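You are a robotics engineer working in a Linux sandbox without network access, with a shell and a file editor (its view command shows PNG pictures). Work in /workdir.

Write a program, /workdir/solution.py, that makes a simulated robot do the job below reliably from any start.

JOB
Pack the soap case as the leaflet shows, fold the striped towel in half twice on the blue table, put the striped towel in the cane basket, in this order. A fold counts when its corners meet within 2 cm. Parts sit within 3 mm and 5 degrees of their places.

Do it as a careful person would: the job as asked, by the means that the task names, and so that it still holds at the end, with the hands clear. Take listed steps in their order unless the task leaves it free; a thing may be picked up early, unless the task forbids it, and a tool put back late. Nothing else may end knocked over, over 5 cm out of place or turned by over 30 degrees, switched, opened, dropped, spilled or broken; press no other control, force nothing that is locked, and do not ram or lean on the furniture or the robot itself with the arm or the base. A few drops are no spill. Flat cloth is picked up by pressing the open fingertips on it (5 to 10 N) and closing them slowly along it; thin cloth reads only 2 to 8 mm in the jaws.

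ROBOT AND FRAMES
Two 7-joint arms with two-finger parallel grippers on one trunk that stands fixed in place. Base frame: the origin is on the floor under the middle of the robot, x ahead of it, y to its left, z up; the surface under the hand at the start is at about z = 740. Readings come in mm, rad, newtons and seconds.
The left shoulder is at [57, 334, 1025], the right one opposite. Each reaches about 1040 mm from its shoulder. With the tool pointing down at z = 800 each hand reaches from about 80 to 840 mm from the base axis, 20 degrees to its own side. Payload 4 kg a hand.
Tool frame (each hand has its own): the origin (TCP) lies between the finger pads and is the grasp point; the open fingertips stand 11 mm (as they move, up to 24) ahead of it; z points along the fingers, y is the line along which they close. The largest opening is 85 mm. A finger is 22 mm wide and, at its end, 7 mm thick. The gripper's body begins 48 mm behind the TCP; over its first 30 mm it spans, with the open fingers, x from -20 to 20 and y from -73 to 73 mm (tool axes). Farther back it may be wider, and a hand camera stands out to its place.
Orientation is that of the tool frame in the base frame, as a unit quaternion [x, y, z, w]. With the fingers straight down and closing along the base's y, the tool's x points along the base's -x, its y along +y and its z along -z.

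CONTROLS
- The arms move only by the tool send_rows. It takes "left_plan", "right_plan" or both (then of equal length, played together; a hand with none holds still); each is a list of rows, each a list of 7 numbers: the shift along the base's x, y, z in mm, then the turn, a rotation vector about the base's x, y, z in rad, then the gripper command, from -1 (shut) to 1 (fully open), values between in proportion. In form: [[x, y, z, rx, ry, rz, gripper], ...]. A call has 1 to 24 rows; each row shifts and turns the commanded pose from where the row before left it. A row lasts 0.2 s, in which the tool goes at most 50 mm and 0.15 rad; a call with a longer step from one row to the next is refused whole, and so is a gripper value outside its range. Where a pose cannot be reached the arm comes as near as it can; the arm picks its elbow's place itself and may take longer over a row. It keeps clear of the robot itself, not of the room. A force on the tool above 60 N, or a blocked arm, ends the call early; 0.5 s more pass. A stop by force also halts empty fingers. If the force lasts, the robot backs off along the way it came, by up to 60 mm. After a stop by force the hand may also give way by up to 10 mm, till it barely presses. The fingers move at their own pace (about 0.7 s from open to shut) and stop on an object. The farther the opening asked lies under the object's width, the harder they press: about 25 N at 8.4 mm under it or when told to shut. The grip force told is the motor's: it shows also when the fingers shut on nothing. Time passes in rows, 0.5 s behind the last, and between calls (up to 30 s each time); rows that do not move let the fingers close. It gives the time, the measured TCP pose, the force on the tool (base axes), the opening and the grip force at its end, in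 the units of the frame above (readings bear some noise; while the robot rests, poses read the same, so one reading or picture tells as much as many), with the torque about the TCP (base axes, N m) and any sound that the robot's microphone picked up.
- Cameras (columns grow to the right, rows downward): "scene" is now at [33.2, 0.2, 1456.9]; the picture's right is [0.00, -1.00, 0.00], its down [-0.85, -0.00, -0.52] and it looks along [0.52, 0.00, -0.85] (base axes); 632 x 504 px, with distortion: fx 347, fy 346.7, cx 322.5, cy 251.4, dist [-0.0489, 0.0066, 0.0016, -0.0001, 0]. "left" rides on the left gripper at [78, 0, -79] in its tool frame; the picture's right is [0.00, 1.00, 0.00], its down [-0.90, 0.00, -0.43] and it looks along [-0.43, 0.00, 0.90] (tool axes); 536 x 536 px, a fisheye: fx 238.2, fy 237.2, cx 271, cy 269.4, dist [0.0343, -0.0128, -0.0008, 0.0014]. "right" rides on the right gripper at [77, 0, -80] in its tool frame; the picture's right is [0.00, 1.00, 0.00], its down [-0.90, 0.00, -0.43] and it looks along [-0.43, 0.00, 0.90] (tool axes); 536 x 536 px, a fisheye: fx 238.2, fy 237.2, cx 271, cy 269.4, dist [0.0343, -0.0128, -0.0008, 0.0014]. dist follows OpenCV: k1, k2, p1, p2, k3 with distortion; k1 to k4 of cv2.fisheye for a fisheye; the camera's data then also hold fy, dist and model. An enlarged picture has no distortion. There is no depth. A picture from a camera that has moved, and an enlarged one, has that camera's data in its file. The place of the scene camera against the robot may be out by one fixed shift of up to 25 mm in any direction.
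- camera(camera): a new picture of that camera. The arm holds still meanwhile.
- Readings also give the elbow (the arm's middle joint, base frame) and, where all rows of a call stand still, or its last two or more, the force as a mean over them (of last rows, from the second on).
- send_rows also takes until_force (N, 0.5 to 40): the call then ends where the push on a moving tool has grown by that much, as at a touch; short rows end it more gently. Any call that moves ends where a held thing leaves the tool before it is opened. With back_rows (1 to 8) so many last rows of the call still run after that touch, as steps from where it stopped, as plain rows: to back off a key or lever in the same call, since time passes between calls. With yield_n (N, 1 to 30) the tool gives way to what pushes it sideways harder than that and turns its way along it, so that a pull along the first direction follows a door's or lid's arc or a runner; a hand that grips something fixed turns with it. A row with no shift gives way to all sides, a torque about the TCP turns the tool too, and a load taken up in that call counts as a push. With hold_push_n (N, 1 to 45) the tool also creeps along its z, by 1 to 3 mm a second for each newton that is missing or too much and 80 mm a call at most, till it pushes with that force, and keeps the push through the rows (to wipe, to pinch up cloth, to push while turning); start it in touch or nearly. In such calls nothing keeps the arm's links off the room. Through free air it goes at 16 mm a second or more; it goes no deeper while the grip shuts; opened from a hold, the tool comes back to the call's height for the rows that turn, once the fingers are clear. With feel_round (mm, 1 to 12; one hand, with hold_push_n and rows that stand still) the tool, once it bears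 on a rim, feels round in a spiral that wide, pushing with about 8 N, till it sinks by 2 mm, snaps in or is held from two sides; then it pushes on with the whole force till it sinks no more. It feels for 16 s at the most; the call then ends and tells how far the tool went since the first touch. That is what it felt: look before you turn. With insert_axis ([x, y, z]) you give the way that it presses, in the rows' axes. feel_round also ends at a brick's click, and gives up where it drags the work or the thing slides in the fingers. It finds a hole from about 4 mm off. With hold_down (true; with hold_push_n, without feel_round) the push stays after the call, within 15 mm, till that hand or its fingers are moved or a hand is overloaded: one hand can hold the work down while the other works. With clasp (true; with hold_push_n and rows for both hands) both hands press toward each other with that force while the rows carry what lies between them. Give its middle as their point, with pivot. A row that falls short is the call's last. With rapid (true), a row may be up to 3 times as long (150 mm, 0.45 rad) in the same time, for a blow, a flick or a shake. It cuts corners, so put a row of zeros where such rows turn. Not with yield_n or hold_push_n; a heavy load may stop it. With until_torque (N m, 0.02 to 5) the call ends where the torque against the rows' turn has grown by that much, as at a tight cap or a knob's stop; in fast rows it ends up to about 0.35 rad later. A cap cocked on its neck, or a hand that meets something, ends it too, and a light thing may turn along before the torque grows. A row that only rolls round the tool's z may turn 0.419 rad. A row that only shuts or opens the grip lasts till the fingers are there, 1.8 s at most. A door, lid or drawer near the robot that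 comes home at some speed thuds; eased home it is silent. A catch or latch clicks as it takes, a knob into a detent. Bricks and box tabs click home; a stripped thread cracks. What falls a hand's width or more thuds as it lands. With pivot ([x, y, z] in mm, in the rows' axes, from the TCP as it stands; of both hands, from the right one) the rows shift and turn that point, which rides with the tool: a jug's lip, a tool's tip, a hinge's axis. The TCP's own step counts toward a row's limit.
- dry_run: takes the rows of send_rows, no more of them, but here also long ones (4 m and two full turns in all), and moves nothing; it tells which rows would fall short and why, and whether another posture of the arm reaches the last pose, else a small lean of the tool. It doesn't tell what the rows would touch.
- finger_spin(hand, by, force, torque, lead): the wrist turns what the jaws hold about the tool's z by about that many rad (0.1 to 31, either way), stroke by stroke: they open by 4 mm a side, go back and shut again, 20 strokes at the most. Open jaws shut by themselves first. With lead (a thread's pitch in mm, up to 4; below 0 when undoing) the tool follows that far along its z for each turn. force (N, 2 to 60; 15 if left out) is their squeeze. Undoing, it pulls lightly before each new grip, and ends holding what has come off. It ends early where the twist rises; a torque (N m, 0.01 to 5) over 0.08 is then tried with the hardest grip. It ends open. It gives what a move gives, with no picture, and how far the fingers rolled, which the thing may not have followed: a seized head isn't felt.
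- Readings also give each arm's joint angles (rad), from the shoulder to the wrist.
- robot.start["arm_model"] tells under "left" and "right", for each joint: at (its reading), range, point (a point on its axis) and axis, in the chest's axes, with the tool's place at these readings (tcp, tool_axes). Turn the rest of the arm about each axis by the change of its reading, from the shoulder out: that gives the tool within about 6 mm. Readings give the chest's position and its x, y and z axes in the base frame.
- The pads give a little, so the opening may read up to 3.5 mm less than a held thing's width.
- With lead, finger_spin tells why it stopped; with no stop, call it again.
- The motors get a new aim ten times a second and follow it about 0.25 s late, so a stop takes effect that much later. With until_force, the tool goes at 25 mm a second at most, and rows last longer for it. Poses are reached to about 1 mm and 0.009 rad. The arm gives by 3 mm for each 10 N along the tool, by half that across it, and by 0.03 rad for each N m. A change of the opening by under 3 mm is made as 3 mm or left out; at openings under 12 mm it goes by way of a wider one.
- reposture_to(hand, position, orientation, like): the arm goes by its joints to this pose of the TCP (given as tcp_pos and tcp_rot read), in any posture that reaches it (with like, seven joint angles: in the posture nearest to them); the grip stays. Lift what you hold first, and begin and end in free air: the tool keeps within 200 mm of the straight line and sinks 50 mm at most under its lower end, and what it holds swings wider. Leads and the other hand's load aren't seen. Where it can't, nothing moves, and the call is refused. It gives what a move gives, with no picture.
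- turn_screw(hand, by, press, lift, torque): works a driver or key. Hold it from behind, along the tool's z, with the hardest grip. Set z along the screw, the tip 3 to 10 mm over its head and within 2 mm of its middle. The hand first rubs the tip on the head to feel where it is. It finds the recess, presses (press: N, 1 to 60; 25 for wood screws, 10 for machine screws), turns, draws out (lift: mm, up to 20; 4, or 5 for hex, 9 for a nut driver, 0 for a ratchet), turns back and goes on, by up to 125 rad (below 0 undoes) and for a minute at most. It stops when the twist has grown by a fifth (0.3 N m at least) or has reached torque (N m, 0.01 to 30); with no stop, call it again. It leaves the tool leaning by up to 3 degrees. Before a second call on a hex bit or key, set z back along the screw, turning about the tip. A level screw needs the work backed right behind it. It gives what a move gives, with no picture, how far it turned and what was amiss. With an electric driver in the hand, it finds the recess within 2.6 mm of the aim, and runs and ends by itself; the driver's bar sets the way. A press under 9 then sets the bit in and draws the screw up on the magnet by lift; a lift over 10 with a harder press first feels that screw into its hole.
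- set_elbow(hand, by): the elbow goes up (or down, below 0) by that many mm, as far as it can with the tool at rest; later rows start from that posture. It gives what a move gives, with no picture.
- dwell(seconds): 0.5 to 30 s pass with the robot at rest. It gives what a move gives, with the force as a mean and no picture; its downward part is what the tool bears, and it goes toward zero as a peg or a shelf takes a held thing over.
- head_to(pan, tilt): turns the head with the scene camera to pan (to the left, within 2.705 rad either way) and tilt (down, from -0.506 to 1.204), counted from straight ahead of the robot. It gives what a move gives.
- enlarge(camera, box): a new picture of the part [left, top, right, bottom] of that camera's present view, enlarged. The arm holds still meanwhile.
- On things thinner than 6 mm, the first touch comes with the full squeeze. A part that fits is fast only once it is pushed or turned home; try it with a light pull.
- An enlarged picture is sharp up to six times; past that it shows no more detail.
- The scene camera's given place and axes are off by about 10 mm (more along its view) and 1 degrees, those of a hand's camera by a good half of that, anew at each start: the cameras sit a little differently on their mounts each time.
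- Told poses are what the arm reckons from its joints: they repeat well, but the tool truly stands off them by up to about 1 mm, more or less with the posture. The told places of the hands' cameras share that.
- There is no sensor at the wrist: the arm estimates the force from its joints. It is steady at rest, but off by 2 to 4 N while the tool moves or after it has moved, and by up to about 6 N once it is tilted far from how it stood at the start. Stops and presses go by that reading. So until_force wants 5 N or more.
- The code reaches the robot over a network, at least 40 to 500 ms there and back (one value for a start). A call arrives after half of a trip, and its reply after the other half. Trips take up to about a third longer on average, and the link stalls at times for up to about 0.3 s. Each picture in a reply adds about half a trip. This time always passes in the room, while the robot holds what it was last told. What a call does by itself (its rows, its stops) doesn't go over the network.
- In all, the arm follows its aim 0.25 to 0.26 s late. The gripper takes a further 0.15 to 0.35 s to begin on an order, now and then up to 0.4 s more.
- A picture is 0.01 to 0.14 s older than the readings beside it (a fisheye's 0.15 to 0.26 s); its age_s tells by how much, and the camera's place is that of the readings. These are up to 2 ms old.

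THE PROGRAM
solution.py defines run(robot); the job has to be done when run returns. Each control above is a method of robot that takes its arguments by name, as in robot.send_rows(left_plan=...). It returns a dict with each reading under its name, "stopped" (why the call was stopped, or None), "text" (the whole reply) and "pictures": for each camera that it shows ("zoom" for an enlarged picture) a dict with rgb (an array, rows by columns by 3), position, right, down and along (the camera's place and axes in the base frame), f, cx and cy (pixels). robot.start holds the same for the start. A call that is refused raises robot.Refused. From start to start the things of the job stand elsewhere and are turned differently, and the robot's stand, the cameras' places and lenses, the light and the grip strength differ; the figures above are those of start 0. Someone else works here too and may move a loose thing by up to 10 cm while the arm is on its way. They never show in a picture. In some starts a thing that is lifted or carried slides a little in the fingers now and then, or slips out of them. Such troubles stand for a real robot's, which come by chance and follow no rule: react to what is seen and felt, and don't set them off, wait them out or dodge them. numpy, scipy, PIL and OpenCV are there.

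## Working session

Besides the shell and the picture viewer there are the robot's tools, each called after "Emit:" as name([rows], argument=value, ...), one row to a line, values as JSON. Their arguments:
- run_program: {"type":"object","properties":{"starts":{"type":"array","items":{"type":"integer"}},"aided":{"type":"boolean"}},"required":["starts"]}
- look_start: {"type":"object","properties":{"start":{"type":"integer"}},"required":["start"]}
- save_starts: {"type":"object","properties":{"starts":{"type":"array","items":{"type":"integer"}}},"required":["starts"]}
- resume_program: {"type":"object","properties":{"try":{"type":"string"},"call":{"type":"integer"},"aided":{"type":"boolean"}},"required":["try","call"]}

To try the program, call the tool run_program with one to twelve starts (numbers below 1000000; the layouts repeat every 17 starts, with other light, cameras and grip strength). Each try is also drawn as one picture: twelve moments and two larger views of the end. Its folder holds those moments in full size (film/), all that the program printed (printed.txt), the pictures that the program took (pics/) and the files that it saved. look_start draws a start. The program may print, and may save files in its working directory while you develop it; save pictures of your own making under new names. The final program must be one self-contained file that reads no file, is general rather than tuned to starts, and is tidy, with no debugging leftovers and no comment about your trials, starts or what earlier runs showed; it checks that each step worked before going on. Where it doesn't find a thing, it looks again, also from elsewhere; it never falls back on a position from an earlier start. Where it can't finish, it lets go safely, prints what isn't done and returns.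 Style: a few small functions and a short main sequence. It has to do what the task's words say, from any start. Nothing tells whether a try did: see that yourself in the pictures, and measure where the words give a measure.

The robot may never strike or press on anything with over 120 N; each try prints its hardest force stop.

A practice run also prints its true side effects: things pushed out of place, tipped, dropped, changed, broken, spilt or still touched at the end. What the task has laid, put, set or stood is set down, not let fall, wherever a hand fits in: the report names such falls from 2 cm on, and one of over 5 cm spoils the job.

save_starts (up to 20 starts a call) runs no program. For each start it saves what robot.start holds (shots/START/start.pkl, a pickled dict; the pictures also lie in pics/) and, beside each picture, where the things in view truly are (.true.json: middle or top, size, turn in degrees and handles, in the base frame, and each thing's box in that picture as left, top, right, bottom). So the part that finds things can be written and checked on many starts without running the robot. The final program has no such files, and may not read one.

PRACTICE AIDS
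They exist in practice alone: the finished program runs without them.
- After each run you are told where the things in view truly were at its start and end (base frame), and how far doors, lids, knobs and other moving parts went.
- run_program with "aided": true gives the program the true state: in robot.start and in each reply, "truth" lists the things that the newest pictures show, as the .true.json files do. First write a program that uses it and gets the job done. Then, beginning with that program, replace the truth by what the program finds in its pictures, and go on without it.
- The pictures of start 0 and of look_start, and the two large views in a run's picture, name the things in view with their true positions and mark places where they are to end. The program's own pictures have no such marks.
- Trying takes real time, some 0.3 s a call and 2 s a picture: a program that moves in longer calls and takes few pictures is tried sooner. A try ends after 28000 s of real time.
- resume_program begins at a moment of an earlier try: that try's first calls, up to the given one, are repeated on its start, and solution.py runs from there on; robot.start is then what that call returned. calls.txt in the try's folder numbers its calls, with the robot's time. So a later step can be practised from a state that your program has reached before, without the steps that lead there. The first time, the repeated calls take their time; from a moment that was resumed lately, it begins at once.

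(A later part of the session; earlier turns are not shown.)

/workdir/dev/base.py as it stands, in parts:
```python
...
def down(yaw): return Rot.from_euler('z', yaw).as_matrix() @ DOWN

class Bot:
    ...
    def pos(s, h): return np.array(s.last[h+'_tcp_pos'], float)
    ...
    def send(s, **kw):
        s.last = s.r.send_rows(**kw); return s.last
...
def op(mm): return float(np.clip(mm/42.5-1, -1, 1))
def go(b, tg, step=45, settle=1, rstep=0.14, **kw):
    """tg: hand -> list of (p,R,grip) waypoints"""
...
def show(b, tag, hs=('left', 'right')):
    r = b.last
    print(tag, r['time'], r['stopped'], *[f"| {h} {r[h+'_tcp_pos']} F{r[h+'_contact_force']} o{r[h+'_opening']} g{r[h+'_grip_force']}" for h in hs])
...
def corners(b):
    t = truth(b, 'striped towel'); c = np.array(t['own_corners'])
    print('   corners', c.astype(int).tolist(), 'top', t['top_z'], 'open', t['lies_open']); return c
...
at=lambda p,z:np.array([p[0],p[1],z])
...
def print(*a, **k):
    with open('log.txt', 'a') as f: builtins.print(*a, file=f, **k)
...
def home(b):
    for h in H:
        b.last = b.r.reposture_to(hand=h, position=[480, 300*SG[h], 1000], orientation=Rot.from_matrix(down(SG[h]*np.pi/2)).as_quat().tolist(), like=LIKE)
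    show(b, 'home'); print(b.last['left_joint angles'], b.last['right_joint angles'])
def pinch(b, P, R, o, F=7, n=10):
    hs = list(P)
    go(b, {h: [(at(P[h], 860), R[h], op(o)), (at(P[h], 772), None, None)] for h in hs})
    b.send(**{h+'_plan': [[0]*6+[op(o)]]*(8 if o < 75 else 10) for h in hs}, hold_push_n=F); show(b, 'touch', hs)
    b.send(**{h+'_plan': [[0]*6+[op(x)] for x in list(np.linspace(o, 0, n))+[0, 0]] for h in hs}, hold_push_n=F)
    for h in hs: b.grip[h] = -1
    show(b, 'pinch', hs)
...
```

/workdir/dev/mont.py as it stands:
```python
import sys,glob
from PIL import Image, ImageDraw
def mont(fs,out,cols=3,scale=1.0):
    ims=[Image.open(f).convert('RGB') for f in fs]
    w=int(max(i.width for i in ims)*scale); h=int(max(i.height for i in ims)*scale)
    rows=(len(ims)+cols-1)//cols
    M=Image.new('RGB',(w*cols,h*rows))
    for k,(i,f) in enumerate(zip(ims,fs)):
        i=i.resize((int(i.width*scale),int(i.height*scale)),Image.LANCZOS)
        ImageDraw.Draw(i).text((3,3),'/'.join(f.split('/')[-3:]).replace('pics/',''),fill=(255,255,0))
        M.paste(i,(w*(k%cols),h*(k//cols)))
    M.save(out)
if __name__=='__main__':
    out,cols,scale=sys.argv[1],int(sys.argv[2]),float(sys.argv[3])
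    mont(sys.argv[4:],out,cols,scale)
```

View /workdir/my/a.png

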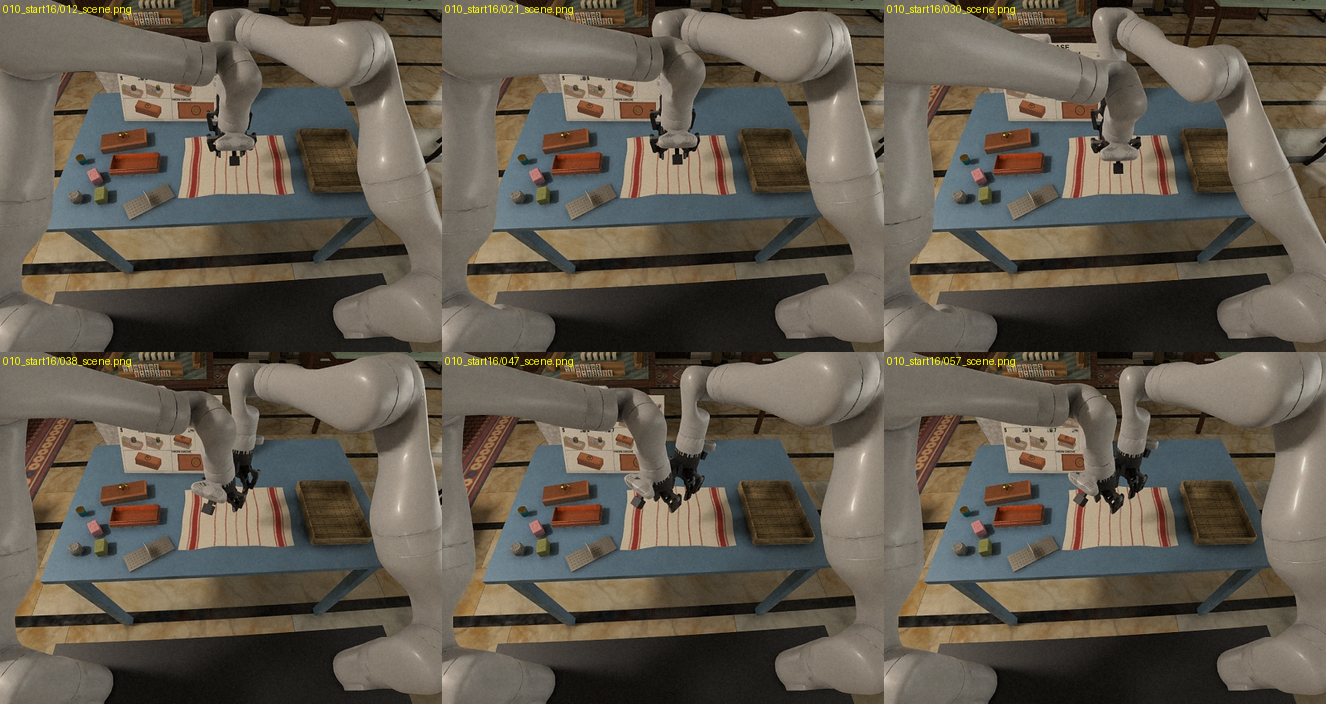

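```bash
cd /workdir; python3 - <<'E'
s=open('dev/base.py').read()
s=s[:s.index('def pinch(')]
s+='''
def unit(v): v=np.array([v[0],v[1],0.]); return v/np.linalg.norm(v)
def ang(v): return np.arctan2(v[1],v[0])
def tilt(d, a):
    """fingers lean to point along horizontal d"""
    return Rot.from_rotvec(np.cross(d, Z)*a).as_matrix()
def pinch(b, P, R, o, F=7, n=10):
    hs = list(P)
    tip = lambda h, z: at(P[h], z)-R[h][:, 2]*22
    go(b, {h: [(tip(h, 840), R[h], op(o)), (tip(h, 752), None, None)] for h in hs})
    b.send(**{h+'_plan': [[0]*6+[op(o)]]*8 for h in hs}, hold_push_n=F); show(b, 'touch', hs)
    b.send(**{h+'_plan': [[0]*6+[op(x)] for x in list(np.linspace(o, 0, n))+[0, 0]] for h in hs}, hold_push_n=F)
    for h in hs: b.grip[h] = -1
    show(b, 'pinch', hs)
def lay(b, P, R, d, L, lean=0.35, over=1.15, zend=749, rel=40, z0=740):
    hs = list(P); top = z0+L+12
    ss = np.linspace(0, 1, 9)[1:]
    def pose(h, s):
        Q = tilt(-d, lean*s) @ R[h]
        return at(P[h]+d*L*over*s, top+(zend-top)*s)-Q[:, 2]*24, Q, None
    go(b, {h: [pose(h, s) for s in ss] for h in hs}, step=25); show(b, 'laid', hs)
    corners(b); b.r.camera(camera=hs[-1])
    go(b, {h: [(None, None, op(rel))] for h in hs}, settle=3)
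    go(b, {h: [(b.pos(h)+d*30+Z*15, None, None), (b.pos(h)+d*20+Z*110, R[h], None)] for h in hs}, step=25)
    c = corners(b); b.r.camera(camera=hs[-1]); return c
def hang(b, P, R, L):
    hs = list(P)
    go(b, {h: [(b.pos(h)+Z*60, None, None), (at(P[h], 740+L+12)-R[h][:, 2]*24, R[h], None)] for h in hs}, step=20, settle=3); show(b, 'lift', hs)
    corners(b); b.r.camera(camera=hs[-1])
def spread(c): return round(max(np.linalg.norm(p-q) for p in c for q in c))
'''
open('dev/base.py','w').write(s)
E
cat dev/base.py > solution.py; cat >> solution.py <<'E'
import time
def run(robot):
    b=Bot(robot); t0=time.time(); home(b)
    T={t['name']:t for t in robot.start['truth']}; c=np.array(T['striped towel']['own_corners'])
    nl,nr,fr,fl=c
    ey=unit(nl+fl-nr-fr);ex=np.cross(ey,Z);yaw=ang(ex);yc=c[:,1].mean()
    R={'left':down(yaw+np.pi/2),'right':down(yaw-np.pi/2)}
    P={'left':(fl+nl)/2-ey*28,'right':(fr+nr)/2+ey*28}
    pinch(b,P,R,60)
    sh=T['blue table']['top'][0]-340+50+160-c[:,0].mean()
    P={h:P[h]+ex*sh for h in H}
    hang(b,P,R,139)
    c=lay(b,P,R,-ex,139)
    M=c.mean(0)-ex*68
    R={'left':tilt(ex,.1)@down(yaw),'right':tilt(-ex,.1)@down(yaw-np.pi)}
    go(b,{'left':[(at(M+ey*130-ex*45,880),down(yaw+.7),None),(None,R['left'],None)],'right':[(at(M-ey*130+ex*45,880),down(yaw-2.4),None),(None,R['right'],None)]})
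    P={'left':M-ex*45,'right':M+ex*45}
    pinch(b,P,R,60);robot.camera(camera='right')
    sg=-1 if yc>-90 else 1
    P={h:P[h]+ey*((70 if sg<0 else -200)-M[1]) for h in H}
    hang(b,P,R,200)
    c=lay(b,P,R,ey*sg,200);print('SPREAD',spread(c))
    go(b,{'left':[([450,330,950],down(1),None)]})
    d=-sg*ey
    Y=yaw-np.pi
    A=c.mean(0)-ex*62-d*33
    pinch(b,{'right':A},{'right':down(Y)},60);robot.camera(camera='right')
    B=T['hamam basket'];by=np.radians(B['yaw']+90);bd=np.array([np.cos(by),np.sin(by),0])
    Y2=by-np.pi-sg*np.pi/2
    go(b,{'right':[(b.pos('right')+Z*50,None,None),(at(A-d*100,1010),None,None),(at(np.array(B['top'])+bd*60,1010),tilt(bd,.25)@down(Y2),None)]},step=25)
    P={'right':np.array(B['top'])+bd*120};R={'right':tilt(bd,.25)@down(Y2)}
    go(b,{'right':[(at(P['right'],745+175+12)-R['right'][:,2]*24,None,None)]},settle=4);corners(b);robot.camera(camera='right')
    c=lay(b,P,R,-bd,175,lean=-.25,over=1.1,z0=745,zend=753,rel=60);print('SPREAD',spread(c))
    print('real',time.time()-t0)
E
```

```text
(no output)
```

Emit:
run_program(starts=[16,10,12,1], aided=true)

```text
start 16: the program ran to its end; ended at 110 s after 47 calls; force stops 0; side effects: none; picture: runs/011_start16/film.png
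truly, at the start (base frame, mm): copper soap case middle [591.0, 302.0, 756.0], turned -89.0 degrees; soap strainer middle [437.0, 235.0, 761.0], turned 119.0 degrees; laurel soap middle [458.0, 397.0, 757.0], turned 101.0 degrees; rose soap middle [537.0, 437.0, 757.0], turned 123.0 degrees; pumice stone middle [455.0, 482.0, 757.0], turned 86.0 degrees; henna pot middle [618.0, 509.0, 757.0], turned -173.0 degrees; copper case lid middle [708.0, 364.0, 769.0], turned -80.0 degrees; striped towel middle [587.0, -70.0, 741.0], its own corners [[445.0, 140.0, 741.0], [443.0, -262.0, 741.0], [720.0, -273.0, 741.0], [722.0, 127.0, 741.0]], 100% lying open; blue table top [700.0, -20.0, 740.0], turned -90.0 degrees; hamam basket top [577.0, -427.0, 745.0], turned -91.0 degrees
truly, at the end (base frame, mm): copper soap case middle [591.0, 302.0, 756.0], turned -89.0 degrees; soap strainer middle [437.0, 235.0, 761.0], turned 119.0 degrees; laurel soap middle [458.0, 397.0, 757.0], turned 101.0 degrees; rose soap middle [537.0, 437.0, 757.0], turned 123.0 degrees; pumice stone middle [455.0, 482.0, 757.0], turned 86.0 degrees; henna pot middle [618.0, 509.0, 757.0], turned -173.0 degrees; copper case lid middle [708.0, 364.0, 769.0], turned -80.0 degrees; striped towel middle [556.0, -268.0, 760.0], its own corners [[581.0, -222.0, 751.0], [529.0, -151.0, 743.0], [566.0, -141.0, 741.0], [582.0, -248.0, 763.0]], 25% lying open; blue table top [700.0, -20.0, 740.0], turned -90.0 degrees; hamam basket top [577.0, -427.0, 745.0], turned -91.0 degrees; cane basket middle [577.0, -427.0, 760.0], turned -91.0 degrees

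start 10: the program ran to its end; ended at 107 s after 47 calls; force stops 0; side effects: none; picture: runs/011_start10/film.png
truly, at the start (base frame, mm): copper soap case middle [564.0, 225.0, 756.0], turned -99.0 degrees; soap strainer middle [462.0, 183.0, 761.0], turned -91.0 degrees; laurel soap middle [552.0, 416.0, 757.0], turned 91.0 degrees; rose soap middle [751.0, 453.0, 757.0], turned -118.0 degrees; pumice stone middle [632.0, 416.0, 757.0], turned -154.0 degrees; henna pot middle [432.0, 358.0, 757.0], turned 63.0 degrees; copper case lid middle [709.0, 248.0, 769.0], turned -86.0 degrees; striped towel middle [600.0, -112.0, 741.0], its own corners [[462.0, 100.0, 741.0], [453.0, -301.0, 741.0], [730.0, -318.0, 741.0], [739.0, 83.0, 741.0]], 100% lying open; blue table top [700.0, -70.0, 740.0], turned -90.0 degrees; hamam basket top [562.0, -476.0, 745.0], turned -104.0 degrees; cane basket middle [562.0, -476.0, 760.0], turned -104.0 degrees; leaflet middle [913.0, 255.0, 873.0], turned -95.0 degrees
truly, at the end (base frame, mm): copper soap case middle [564.0, 225.0, 756.0], turned -99.0 degrees; soap strainer middle [462.0, 183.0, 761.0], turned -91.0 degrees; laurel soap middle [552.0, 416.0, 757.0], turned 91.0 degrees; rose soap middle [751.0, 453.0, 757.0], turned -118.0 degrees; pumice stone middle [632.0, 416.0, 757.0], turned -154.0 degrees; henna pot middle [432.0, 358.0, 757.0], turned 63.0 degrees; copper case lid middle [709.0, 248.0, 769.0], turned -86.0 degrees; striped towel middle [550.0, -475.0, 758.0], its own corners [[496.0, -478.0, 746.0], [455.0, -479.0, 746.0], [457.0, -507.0, 746.0], [661.0, -423.0, 755.0]], 28% lying open; blue table top [700.0, -70.0, 740.0], turned -90.0 degrees; hamam basket top [556.0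, -475.0, 745.0], turned -104.0 degrees; cane basket middle [556.0, -475.0, 760.0], turned -104.0 degrees

start 12: the program ran to its end; ended at 96 s after 47 calls; force stops 0; side effects: none; picture: runs/011_start12/film.png
truly, at the start (base frame, mm): copper soap case middle [561.0, 268.0, 756.0], turned -88.0 degrees; soap strainer middle [438.0, 326.0, 761.0], turned -87.0 degrees; laurel soap middle [561.0, 397.0, 757.0], turned -87.0 degrees; rose soap middle [515.0, 510.0, 757.0], turned -37.0 degrees; pumice stone middle [653.0, 439.0, 757.0], turned -3.0 degrees; henna pot middle [718.0, 461.0, 757.0], turned -87.0 degrees; copper case lid middle [671.0, 265.0, 769.0], turned -89.0 degrees; striped towel middle [604.0, -62.0, 741.0], its own corners [[438.0, 128.0, 741.0], [485.0, -270.0, 741.0], [761.0, -247.0, 741.0], [714.0, 151.0, 741.0]], 100% lying open; blue table top [700.0, -20.0, 740.0], turned -90.0 degrees; hamam basket top [653.0, -432.0, 745.0], turned -103.0 degrees; cane basket middle [653.0, -432.0, 760.0], turned -103.0 degrees
truly, at the end (base frame, mm): copper soap case middle [561.0, 268.0, 756.0], turned -88.0 degrees; soap strainer middle [438.0, 326.0, 761.0], turned -87.0 degrees; laurel soap middle [561.0, 397.0, 757.0], turned -87.0 degrees; rose soap middle [515.0, 510.0, 757.0], turned -37.0 degrees; copper case lid middle [671.0, 265.0, 769.0], turned -89.0 degrees; striped towel middle [648.0, -442.0, 762.0], its own corners [[581.0, -433.0, 746.0], [699.0, -540.0, 746.0], [726.0, -403.0, 746.0], [708.0, -430.0, 746.0]], 23% lying open; blue table top [700.0, -20.0, 740.0], turned -90.0 degrees; hamam basket top [645.0, -431.0, 745.0], turned -103.0 degrees; cane basket middle [645.0, -431.0, 760.0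], turned -103.0 degrees

start 1: the program ran to its end; ended at 96 s after 47 calls; force stops 0; side effects: none; picture: runs/011_start1/film.png
truly, at the start (base frame, mm): copper soap case middle [564.0, 273.0, 756.0], turned -94.0 degrees; soap strainer middle [435.0, 306.0, 761.0], turned -103.0 degrees; laurel soap middle [773.0, 286.0, 757.0], turned 14.0 degrees; rose soap middle [566.0, 430.0, 757.0], turned -101.0 degrees; pumice stone middle [734.0, 440.0, 757.0], turned 49.0 degrees; henna pot middle [675.0, 502.0, 757.0], turned -1.0 degrees; copper case lid middle [678.0, 273.0, 769.0], turned -85.0 degrees; striped towel middle [596.0, -67.0, 741.0], its own corners [[427.0, 121.0, 741.0], [480.0, -276.0, 741.0], [756.0, -250.0, 741.0], [703.0, 147.0, 741.0]], 100% lying open; blue table top [700.0, -20.0, 740.0], turned -90.0 degrees; hamam basket top [542.0, -417.0, 745.0], turned -85.0 degrees; cane basket middle [542.0, -417.0, 760.0], turned -85.0 degrees
truly, at the end (base frame, mm): copper soap case middle [564.0, 273.0, 756.0], turned -94.0 degrees; soap strainer middle [435.0, 306.0, 761.0], turned -103.0 degrees; laurel soap middle [773.0, 286.0, 757.0], turned 14.0 degrees; rose soap middle [566.0, 430.0, 757.0], turned -101.0 degrees; pumice stone middle [734.0, 440.0, 757.0], turned 49.0 degrees; henna pot middle [675.0, 502.0, 757.0], turned -1.0 degrees; copper case lid middle [678.0, 273.0, 769.0], turned -85.0 degrees; striped towel middle [525.0, -418.0, 754.0], its own corners [[416.0, -390.0, 746.0], [475.0, -360.0, 748.0], [467.0, -357.0, 746.0], [421.0, -364.0, 750.0]], 24% lying open; blue table top [700.0, -20.0, 740.0], turned -90.0 degrees; hamam basket top [537.0, -418.0, 745.0], turned -85.0 degrees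; cane basket middle [537.0, -418.0, 760.0], turned -85.0 degrees
```

```bash
cd /workdir; S="16 10 12 1"; for s in $S; do cat runs/011_start$s/log.txt | grep -v "^home\|^above\|^touch\|^mid\|^\[\|^laid" | sed 's/F\[[^]]*\]//g; s/stopped in.*one |/|/' | cut -c1-200; done;  python3 dev/mont.py my/a.png 11 0.36 $(for s in $S; do ls runs/011_start$s/pics/*_right.png | grep -v 000_ | sort; done)
```

```text
pinch 22.1 None | left [583.9, 105.6, 765.1]  o2.4 g29.2 | right [583.3, -238.5, 765.9]  o1.9 g32.3
lift 25.1 None | left [570.2, 106.0, 910.8]  o2.4 g29.5 | right [567.8, -239.8, 910.7]  o1.9 g33.0
   corners [[570, 140, 767], [562, -260, 766], [572, -273, 766], [576, 128, 766]] top 903.0 open 0.09
   corners [[529, 140, 741], [527, -260, 741], [530, -273, 742], [532, 128, 743]] top 765.0 open 0.53
   corners [[529, 140, 741], [527, -260, 741], [530, -273, 742], [532, 128, 743]] top 757.0 open 0.54
pinch 58.2 None | left [416.1, -66.2, 766.3]  o7.6 g11.5 | right [508.1, -65.9, 766.9]  o9.6 g29.3
lift 62.9 None | left [414.7, 70.4, 971.9]  o3.1 g33.2 | right [508.0, 68.5, 971.5]  o7.9 g23.2
   corners [[515, 85, 757], [506, 67, 760], [542, 72, 772], [530, 92, 782]] top 971.0 open 0.08
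   corners [[516, 24, 741], [510, 14, 741], [548, -4, 741], [530, 4, 744]] top 779.0 open 0.26
   corners [[512, 24, 741], [507, 14, 741], [547, -5, 741], [528, 4, 744]] top 772.0 open 0.29
SPREAD 45
pinch 94.0 None | right [461.2, -21.5, 768.1]  o6.8 g3.3
   corners [[573, -266, 964], [528, -151, 743], [565, -141, 741], [563, -260, 988]] top 1009.0 open 0.24
   corners [[573, -266, 963], [528, -151, 743], [565, -141, 741], [563, -259, 986]] top 1008.0 open 0.24
   corners [[581, -222, 751], [529, -151, 743], [566, -141, 741], [582, -248, 763]] top 822.0 open 0.25
SPREAD 112
real 365.6401665210724
pinch 32.4 None | left [601.3, 62.5, 766.4]  o2.4 g29.7 | right [592.4, -280.9, 765.6]  o6.8 g3.6
lift 35.2 None | left [572.9, 64.5, 909.9]  o2.4 g29.8 | right [565.8, -281.5, 910.5]  o2.8 g29.8
   corners [[567, 96, 765], [560, -305, 772], [565, -320, 786], [576, 79, 762]] top 903.0 open 0.1
   corners [[528, 97, 741], [484, -291, 741], [507, -315, 741], [536, 81, 742]] top 765.0 open 0.49
   corners [[528, 96, 741], [484, -292, 741], [511, -315, 741], [535, 80, 743]] top 761.0 open 0.51
pinch 58.0 None | left [401.7, -106.4, 766.4]  o3.6 g29.8 | right [492.4, -105.4, 767.3]  o10.8 g29.8
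lift 61.9 None | left [395.9, -197.3, 970.6]  o3.6 g29.6 | right [490.6, -202.1, 971.3]  o10.4 g29.8
   corners [[441, -192, 741], [453, -196, 747], [527, -197, 768], [506, -196, 777]] top 968.0 open 0.08
   corners [[425, -171, 741], [442, -154, 741], [526, -156, 741], [496, -137, 741]] top 769.0 open 0.31
   corners [[425, -171, 741], [442, -154, 741], [526, -156, 741], [496, -136, 741]] top 769.0 open 0.33
SPREAD 102
pinch 87.6 None | right [411.9, -119.8, 770.2]  o6.4 g10.1
   corners [[680, -520, 906], [659, -529, 912], [623, -535, 887], [681, -404, 760]] top 956.0 open 0.12
   corners [[501, -474, 746], [473, -481, 746], [468, -503, 746], [666, -421, 757]] top 804.0 open 0.26
   corners [[496, -478, 746], [455, -479, 746], [457, -507, 746], [661, -423, 755]] top 803.0 open 0.28
SPREAD 221
real 367.0701310634613
pinch 26.7 None | left [579.7, 110.8, 765.4]  o2.3 g42.0 | right [621.3, -229.5, 765.3]  o2.3 g41.3
lift 29.6 None | left [549.7, 108.7, 910.4]  o2.3 g41.4 | right [588.5, -234.4, 910.5]  o2.3 g41.9
   corners [[546, 144, 766], [583, -254, 767], [618, -262, 771], [554, 131, 766]] top 903.0 open 0.12
   corners [[503, 139, 741], [549, -259, 741], [553, -271, 742], [508, 127, 743]] top 764.0 open 0.52
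   corners [[503, 139, 741], [549, -259, 741], [553, -271, 742], [508, 127, 743]] top 757.0 open 0.54
pinch 52.2 None | left [413.8, -56.1, 837.7]  o0.0 g33.5 | right [503.7, -69.3, 820.8]  o0.0 g33.3
lift 54.7 None | left [413.7, -56.2, 885.6]  o0.0 g33.7 | right [504.2, -70.1, 880.8]  o0.0 g33.9
   corners [[503, 139, 741], [549, -259, 741], [553, -271, 742], [508, 127, 743]] top 757.0 open 0.54
   corners [[501, 137, 741], [549, -259, 741], [553, -271, 742], [506, 124, 743]] top 758.0 open 0.54
   corners [[499, 124, 741], [549, -274, 741], [552, -287, 742], [505, 111, 743]] top 757.0 open 0.54
SPREAD 414
pinch 77.6 None | right [469.5, -120.7, 766.2]  o10.1 g33.0
   corners [[627, -439, 746], [760, -527, 746], [774, -413, 782], [733, -438, 746]] top 951.0 open 0.17
   corners [[586, -436, 746], [709, -539, 749], [725, -405, 746], [719, -434, 746]] top 802.0 open 0.2
   corners [[581, -433, 746], [699, -540, 746], [726, -403, 746], [708, -430, 746]] top 802.0 open 0.23
SPREAD 159
real 295.5686914920807
pinch 19.6 None | left [570.5, 105.2, 765.3]  o2.5 g30.5 | right [615.6, -234.3, 765.5]  o2.5 g31.2
lift 22.5 None | left [545.8, 103.8, 910.5]  o2.5 g30.3 | right [591.7, -238.9, 910.2]  o2.0 g31.1
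   corners [[506, 132, 775], [593, -256, 765], [599, -266, 765], [573, 106, 779]] top 902.0 open 0.17
   corners [[460, 126, 741], [554, -259, 741], [557, -272, 742], [499, 101, 741]] top 764.0 open 0.49
   corners [[459, 129, 741], [554, -254, 741], [557, -268, 742], [498, 105, 741]] top 763.0 open 0.51
pinch 50.6 None | left [405.5, -87.2, 765.4]  o3.9 g6.6 | right [496.7, -74.8, 767.4]  o5.6 g6.3
lift 55.5 None | left [381.6, 62.4, 970.5]  o3.9 g5.3 | right [475.1, 73.6, 971.5]  o5.3 g5.4
   corners [[466, 75, 759], [514, 70, 784], [514, 68, 780], [500, 99, 785]] top 980.0 open 0.07
   corners [[475, 24, 741], [509, 10, 743], [516, 8, 741], [509, 15, 746]] top 777.0 open 0.25
   corners [[475, 25, 741], [510, 10, 743], [517, 9, 741], [510, 17, 745]] top 769.0 open 0.26
SPREAD 45
pinch 77.7 None | right [447.0, -24.5, 768.4]  o10.1 g31.1
   corners [[617, -379, 917], [623, -357, 908], [648, -349, 901], [620, -373, 924]] top 973.0 open 0.1
   corners [[428, -395, 746], [481, -361, 748], [473, -357, 746], [434, -388, 749]] top 798.0 open 0.22
   corners [[416, -390, 746], [475, -360, 748], [467, -357, 746], [421, -364, 750]] top 773.0 open 0.24
SPREAD 66
real 352.1656460762024
```

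View /workdir/my/a.png

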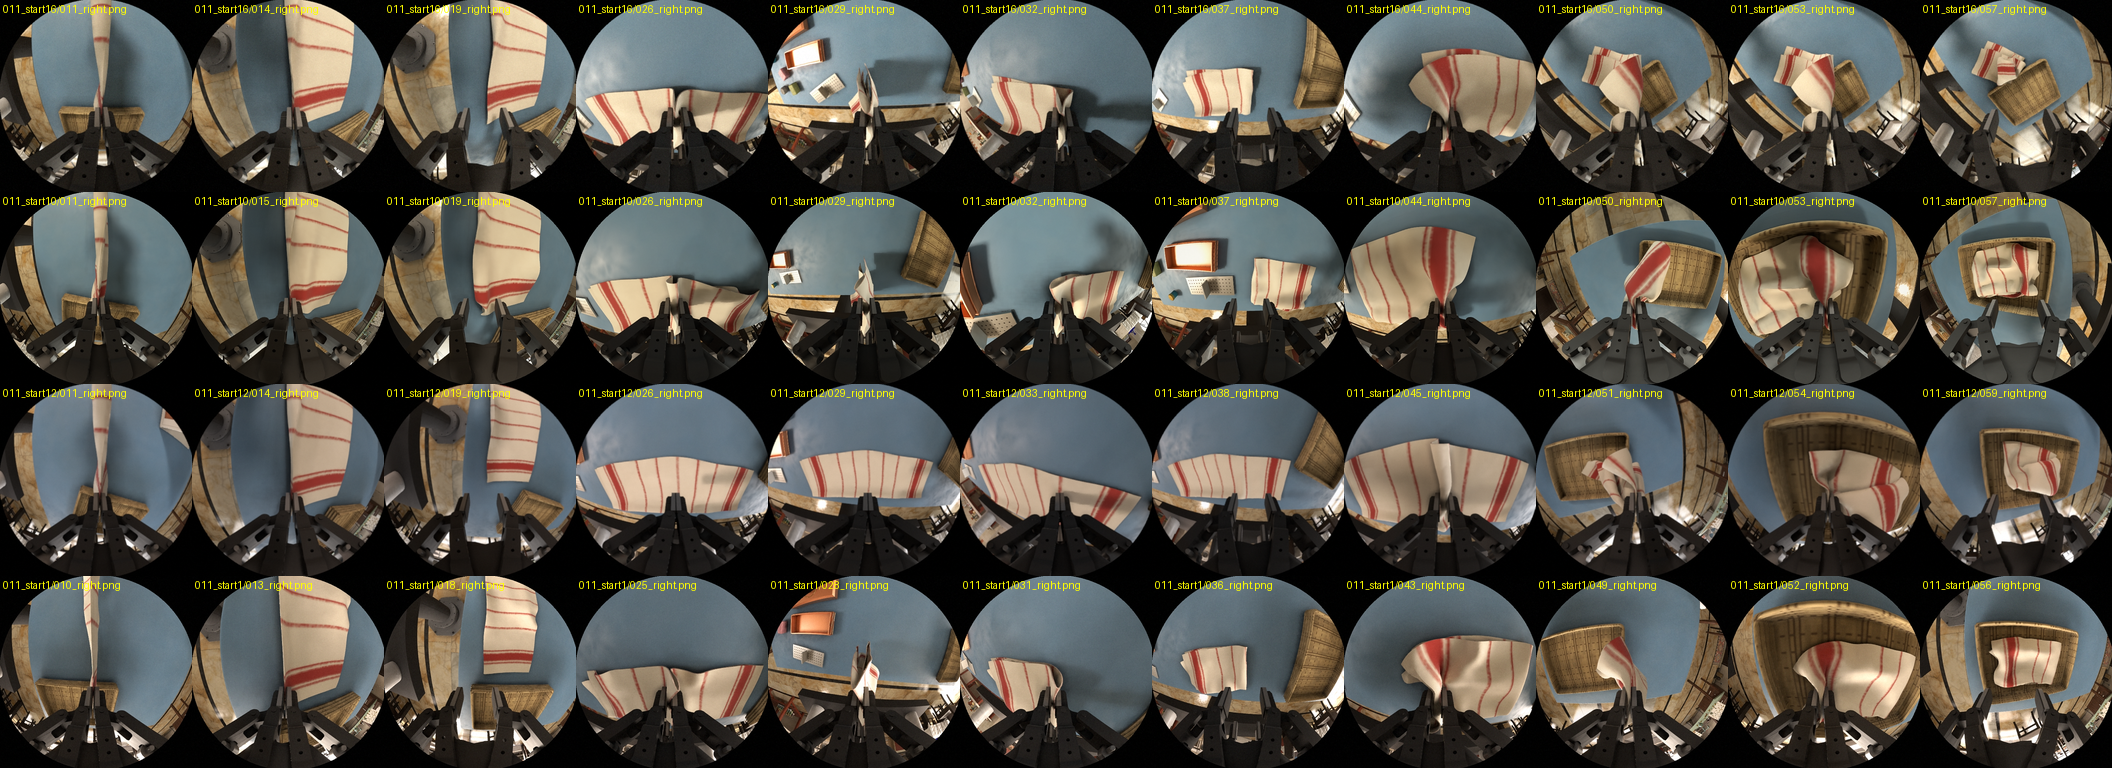

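```bash
cd /workdir && cat dev/base.py && ls -R dev my | head -80 && ls runs
```

```text
import numpy as np, cv2
from scipy.spatial.transform import Rotation as Rot

DOWN = np.diag([-1.0, 1.0, -1.0])
def down(yaw): return Rot.from_euler('z', yaw).as_matrix() @ DOWN

class Bot:
    def __init__(s, robot):
        s.r = robot; s.last = robot.start
        s.grip = {h: robot.start[h+'_opening']/42.5-1 if robot.start[h+'_opening']<84 else 1.0 for h in ('left','right')}
    def pos(s, h): return np.array(s.last[h+'_tcp_pos'], float)
    def rot(s, h): return Rot.from_quat(s.last[h+'_tcp_rot']).as_matrix()
    def send(s, **kw):
        s.last = s.r.send_rows(**kw); return s.last
    def move(s, h, p=None, R=None, grip=None, step=45, settle=1, **kw):
        d = np.zeros(3) if p is None else np.array(p, float)-s.pos(h)
        w = np.zeros(3) if R is None else Rot.from_matrix(R @ s.rot(h).T).as_rotvec()
        if grip is not None: s.grip[h] = grip
        n = int(max(1, np.ceil(np.linalg.norm(d)/step), np.ceil(np.linalg.norm(w)/0.14)))
        rows = [[*(d/n), *(w/n), s.grip[h]]]*n + [[0]*6+[s.grip[h]]]*settle
        rows = [[float(x) for x in r] for r in rows]
        for i in range(0, len(rows), 24):
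            r = s.send(**{h+'_plan': rows[i:i+24]}, **kw)
            if r['stopped']: break
        return r

class View:
    def __init__(s, p):
        s.rgb = p.get('rgb'); s.C = np.array(p['position'], float)
        M = np.array([p['right'], p['down'], p['along']], float).T
        U, _, Vt = np.linalg.svd(M); s.R = U @ Vt
        s.f = np.array([p['f'], p.get('fy', p['f'])]); s.c = np.array([p['cx'], p['cy']])
        s.model = p.get('model'); s.dist = np.array(p.get('dist', [0]*5), float)
    def project(s, P):
        q = (np.asarray(P, float)-s.C) @ s.R
        if s.model == 'fisheye':
            r = np.hypot(q[..., 0], q[..., 1]); t = np.arctan2(r, q[..., 2]); k = s.dist
            td = t*(1+k[0]*t**2+k[1]*t**4+k[2]*t**6+k[3]*t**8)
            return q[..., :2]*(td/np.maximum(r, 1e-9))[..., None]*s.f+s.c
        x, y = q[..., 0]/q[..., 2], q[..., 1]/q[..., 2]
        if s.model:
            k1, k2, p1, p2, k3 = s.dist; r2 = x*x+y*y; g = 1+k1*r2+k2*r2**2+k3*r2**3
            x, y = x*g+2*p1*x*y+p2*(r2+2*x*x), y*g+p1*(r2+2*y*y)+2*p2*x*y
        return np.stack([x, y], -1)*s.f+s.c
    def ray(s, uv):
        n = (np.asarray(uv, float)-s.c)/s.f
        if s.model == 'fisheye':
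            td = np.maximum(np.hypot(n[..., 0], n[..., 1]), 1e-9); t = td.copy(); k = s.dist
            for _ in range(8): t = td/(1+k[0]*t**2+k[1]*t**4+k[2]*t**6+k[3]*t**8)
            d = np.concatenate([n*(np.sin(t)/td)[..., None], np.cos(t)[..., None]], -1)
        else:
            if s.model: n = cv2.undistortPoints(n.reshape(-1, 1, 2), np.eye(3), s.dist).reshape(n.shape)
            d = np.concatenate([n, np.ones(n.shape[:-1]+(1,))], -1)
        return d @ s.R.T
    def on_plane(s, uv, z):
        d = s.ray(uv); return s.C+d*((z-s.C[2])/d[..., 2])[..., None]

def zoom(robot, v, cam, P, half):
    u = v.project(P)
    return robot.enlarge(camera=cam, box=[int(round(x)) for x in (u[0]-half, u[1]-half, u[0]+half, u[1]+half)])

def truth(b, name, cam='scene'):
    r = b.r.camera(camera=cam)
    return next((t for t in r['truth'] if t['name'] == name), None)
def op(mm): return float(np.clip(mm/42.5-1, -1, 1))
def go(b, tg, step=45, settle=1, rstep=0.14, **kw):
    """tg: hand -> list of (p,R,grip) waypoints"""
    cur = {h: (b.pos(h), b.rot(h)) for h in tg}; plans = {h: [] for h in tg}
    for k in range(len(next(iter(tg.values())))):
        dw = {}
        for h in tg:
            p, R, g = tg[h][k]; p = cur[h][0] if p is None else np.array(p, float); R = cur[h][1] if R is None else R
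            dw[h] = (p-cur[h][0], Rot.from_matrix(R @ cur[h][1].T).as_rotvec()); cur[h] = (p, R)
            if g is not None: b.grip[h] = g
        n = int(max(max(1, np.ceil(np.linalg.norm(d)/step), np.ceil(np.linalg.norm(w)/rstep)) for d, w in dw.values()))
        for h, (d, w) in dw.items(): plans[h] += [[*(d/n).tolist(), *(w/n).tolist(), b.grip[h]]]*n
    for h in tg: plans[h] += [[0]*6+[b.grip[h]]]*settle
    for i in range(0, len(plans[h]), 24):
        r = b.send(**{h+'_plan': p[i:i+24] for h, p in plans.items()}, **kw)
        if r['stopped']: print('STOP', r['stopped']); break
    return r
def show(b, tag, hs=('left', 'right')):
    r = b.last
    print(tag, r['time'], r['stopped'], *[f"| {h} {r[h+'_tcp_pos']} F{r[h+'_contact_force']} o{r[h+'_opening']} g{r[h+'_grip_force']}" for h in hs])
def start_no():
    import os, re
    return os.getcwd()
def corners(b):
    t = truth(b, 'striped towel'); c = np.array(t['own_corners'])
    print('   corners', c.astype(int).tolist(), 'top', t['top_z'], 'open', t['lies_open']); return c
H=('left','right'); Z=np.array([0,0,1.])
at=lambda p,z:np.array([p[0],p[1],z])
import builtins, os
def print(*a, **k):
    with open('log.txt', 'a') as f: builtins.print(*a, file=f, **k)
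START = int(os.getcwd().split('start')[-1].split('_')[0]) if 'start' in os.getcwd() else 0
LIKE = [-0.36, 0.37, -0.6, 1.62, 0.22, 1.21, 1.29]
SG = {'left': 1, 'right': -1}
def home(b):
    for h in H:
        b.last = b.r.reposture_to(hand=h, position=[480, 300*SG[h], 1000], orientation=Rot.from_matrix(down(SG[h]*np.pi/2)).as_quat().tolist(), like=LIKE)
    show(b, 'home'); print(b.last['left_joint angles'], b.last['right_joint angles'])

def unit(v): v=np.array([v[0],v[1],0.]); return v/np.linalg.norm(v)
def ang(v): return np.arctan2(v[1],v[0])
def tilt(d, a):
    """fingers lean to point along horizontal d"""
    return Rot.from_rotvec(np.cross(d, Z)*a).as_matrix()
def pinch(b, P, R, o, F=7, n=10):
    hs = list(P)
    tip = lambda h, z: at(P[h], z)-R[h][:, 2]*22
    go(b, {h: [(tip(h, 840), R[h], op(o)), (tip(h, 752), None, None)] for h in hs})
    b.send(**{h+'_plan': [[0]*6+[op(o)]]*8 for h in hs}, hold_push_n=F); show(b, 'touch', hs)
    b.send(**{h+'_plan': [[0]*6+[op(x)] for x in list(np.linspace(o, 0, n))+[0, 0]] for h in hs}, hold_push_n=F)
    for h in hs: b.grip[h] = -1
    show(b, 'pinch', hs)
def lay(b, P, R, d, L, lean=0.35, over=1.15, zend=749, rel=40, z0=740):
    hs = list(P); top = z0+L+12
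    ss = np.linspace(0, 1, 9)[1:]
    def pose(h, s):
        Q = tilt(-d, lean*s) @ R[h]
        return at(P[h]+d*L*over*s, top+(zend-top)*s)-Q[:, 2]*24, Q, None
    go(b, {h: [pose(h, s) for s in ss] for h in hs}, step=25); show(b, 'laid', hs)
    corners(b); b.r.camera(camera=hs[-1])
    go(b, {h: [(None, None, op(rel))] for h in hs}, settle=3)
    go(b, {h: [(b.pos(h)+d*30+Z*15, None, None), (b.pos(h)+d*20+Z*110, R[h], None)] for h in hs}, step=25)
    c = corners(b); b.r.camera(camera=hs[-1]); return c
def hang(b, P, R, L):
    hs = list(P)
    go(b, {h: [(b.pos(h)+Z*60, None, None), (at(P[h], 740+L+12)-R[h][:, 2]*24, R[h], None)] for h in hs}, step=20, settle=3); show(b, 'lift', hs)
    corners(b); b.r.camera(camera=hs[-1])
def spread(c): return round(max(np.linalg.norm(p-q) for p in c for q in c))
dev:
base.py
fitleaf.py
kin.py
leaf.py
mont.py
util.py

my:
a.png
leaf.png
leaf0.png
leafA.png
leafB.png
ov0.png
ov1.png
ov2.png
p1.png
p2.png
p3.png
p5.png
p6.png
002_start1
003_start0
004_start0
005_start0
006_start16
007_start0
007_start5
007_start6
007_start8
008_start101
008_start118
008_start135
008_start16
008_start33
008_start50
008_start67
008_start84
009_start16
009_start33
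009_start50
009_start67
010_start16
011_start1
011_start10
011_start12
011_start16
```

```bash
cd /workdir && diff <(cat dev/base.py) solution.py | head -200
```

```text
132a133,166
> import time
> def run(robot):
>     b=Bot(robot); t0=time.time(); home(b)
>     T={t['name']:t for t in robot.start['truth']}; c=np.array(T['striped towel']['own_corners'])
>     nl,nr,fr,fl=c
>     ey=unit(nl+fl-nr-fr);ex=np.cross(ey,Z);yaw=ang(ex);yc=c[:,1].mean()
>     R={'left':down(yaw+np.pi/2),'right':down(yaw-np.pi/2)}
>     P={'left':(fl+nl)/2-ey*28,'right':(fr+nr)/2+ey*28}
>     pinch(b,P,R,60)
>     sh=T['blue table']['top'][0]-340+50+160-c[:,0].mean()
>     P={h:P[h]+ex*sh for h in H}
>     hang(b,P,R,139)
>     c=lay(b,P,R,-ex,139)
>     M=c.mean(0)-ex*68
>     R={'left':tilt(ex,.1)@down(yaw),'right':tilt(-ex,.1)@down(yaw-np.pi)}
>     go(b,{'left':[(at(M+ey*130-ex*45,880),down(yaw+.7),None),(None,R['left'],None)],'right':[(at(M-ey*130+ex*45,880),down(yaw-2.4),None),(None,R['right'],None)]})
>     P={'left':M-ex*45,'right':M+ex*45}
>     pinch(b,P,R,60);robot.camera(camera='right')
>     sg=-1 if yc>-90 else 1
>     P={h:P[h]+ey*((70 if sg<0 else -200)-M[1]) for h in H}
>     hang(b,P,R,200)
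>     c=lay(b,P,R,ey*sg,200);print('SPREAD',spread(c))
>     go(b,{'left':[([450,330,950],down(1),None)]})
>     d=-sg*ey
>     Y=yaw-np.pi
>     A=c.mean(0)-ex*62-d*33
>     pinch(b,{'right':A},{'right':down(Y)},60);robot.camera(camera='right')
>     B=T['hamam basket'];by=np.radians(B['yaw']+90);bd=np.array([np.cos(by),np.sin(by),0])
>     Y2=by-np.pi-sg*np.pi/2
>     go(b,{'right':[(b.pos('right')+Z*50,None,None),(at(A-d*100,1010),None,None),(at(np.array(B['top'])+bd*60,1010),tilt(bd,.25)@down(Y2),None)]},step=25)
>     P={'right':np.array(B['top'])+bd*120};R={'right':tilt(bd,.25)@down(Y2)}
>     go(b,{'right':[(at(P['right'],745+175+12)-R['right'][:,2]*24,None,None)]},settle=4);corners(b);robot.camera(camera='right')
>     c=lay(b,P,R,-bd,175,lean=-.25,over=1.1,z0=745,zend=753,rel=60);print('SPREAD',spread(c))
>     print('real',time.time()-t0)
```

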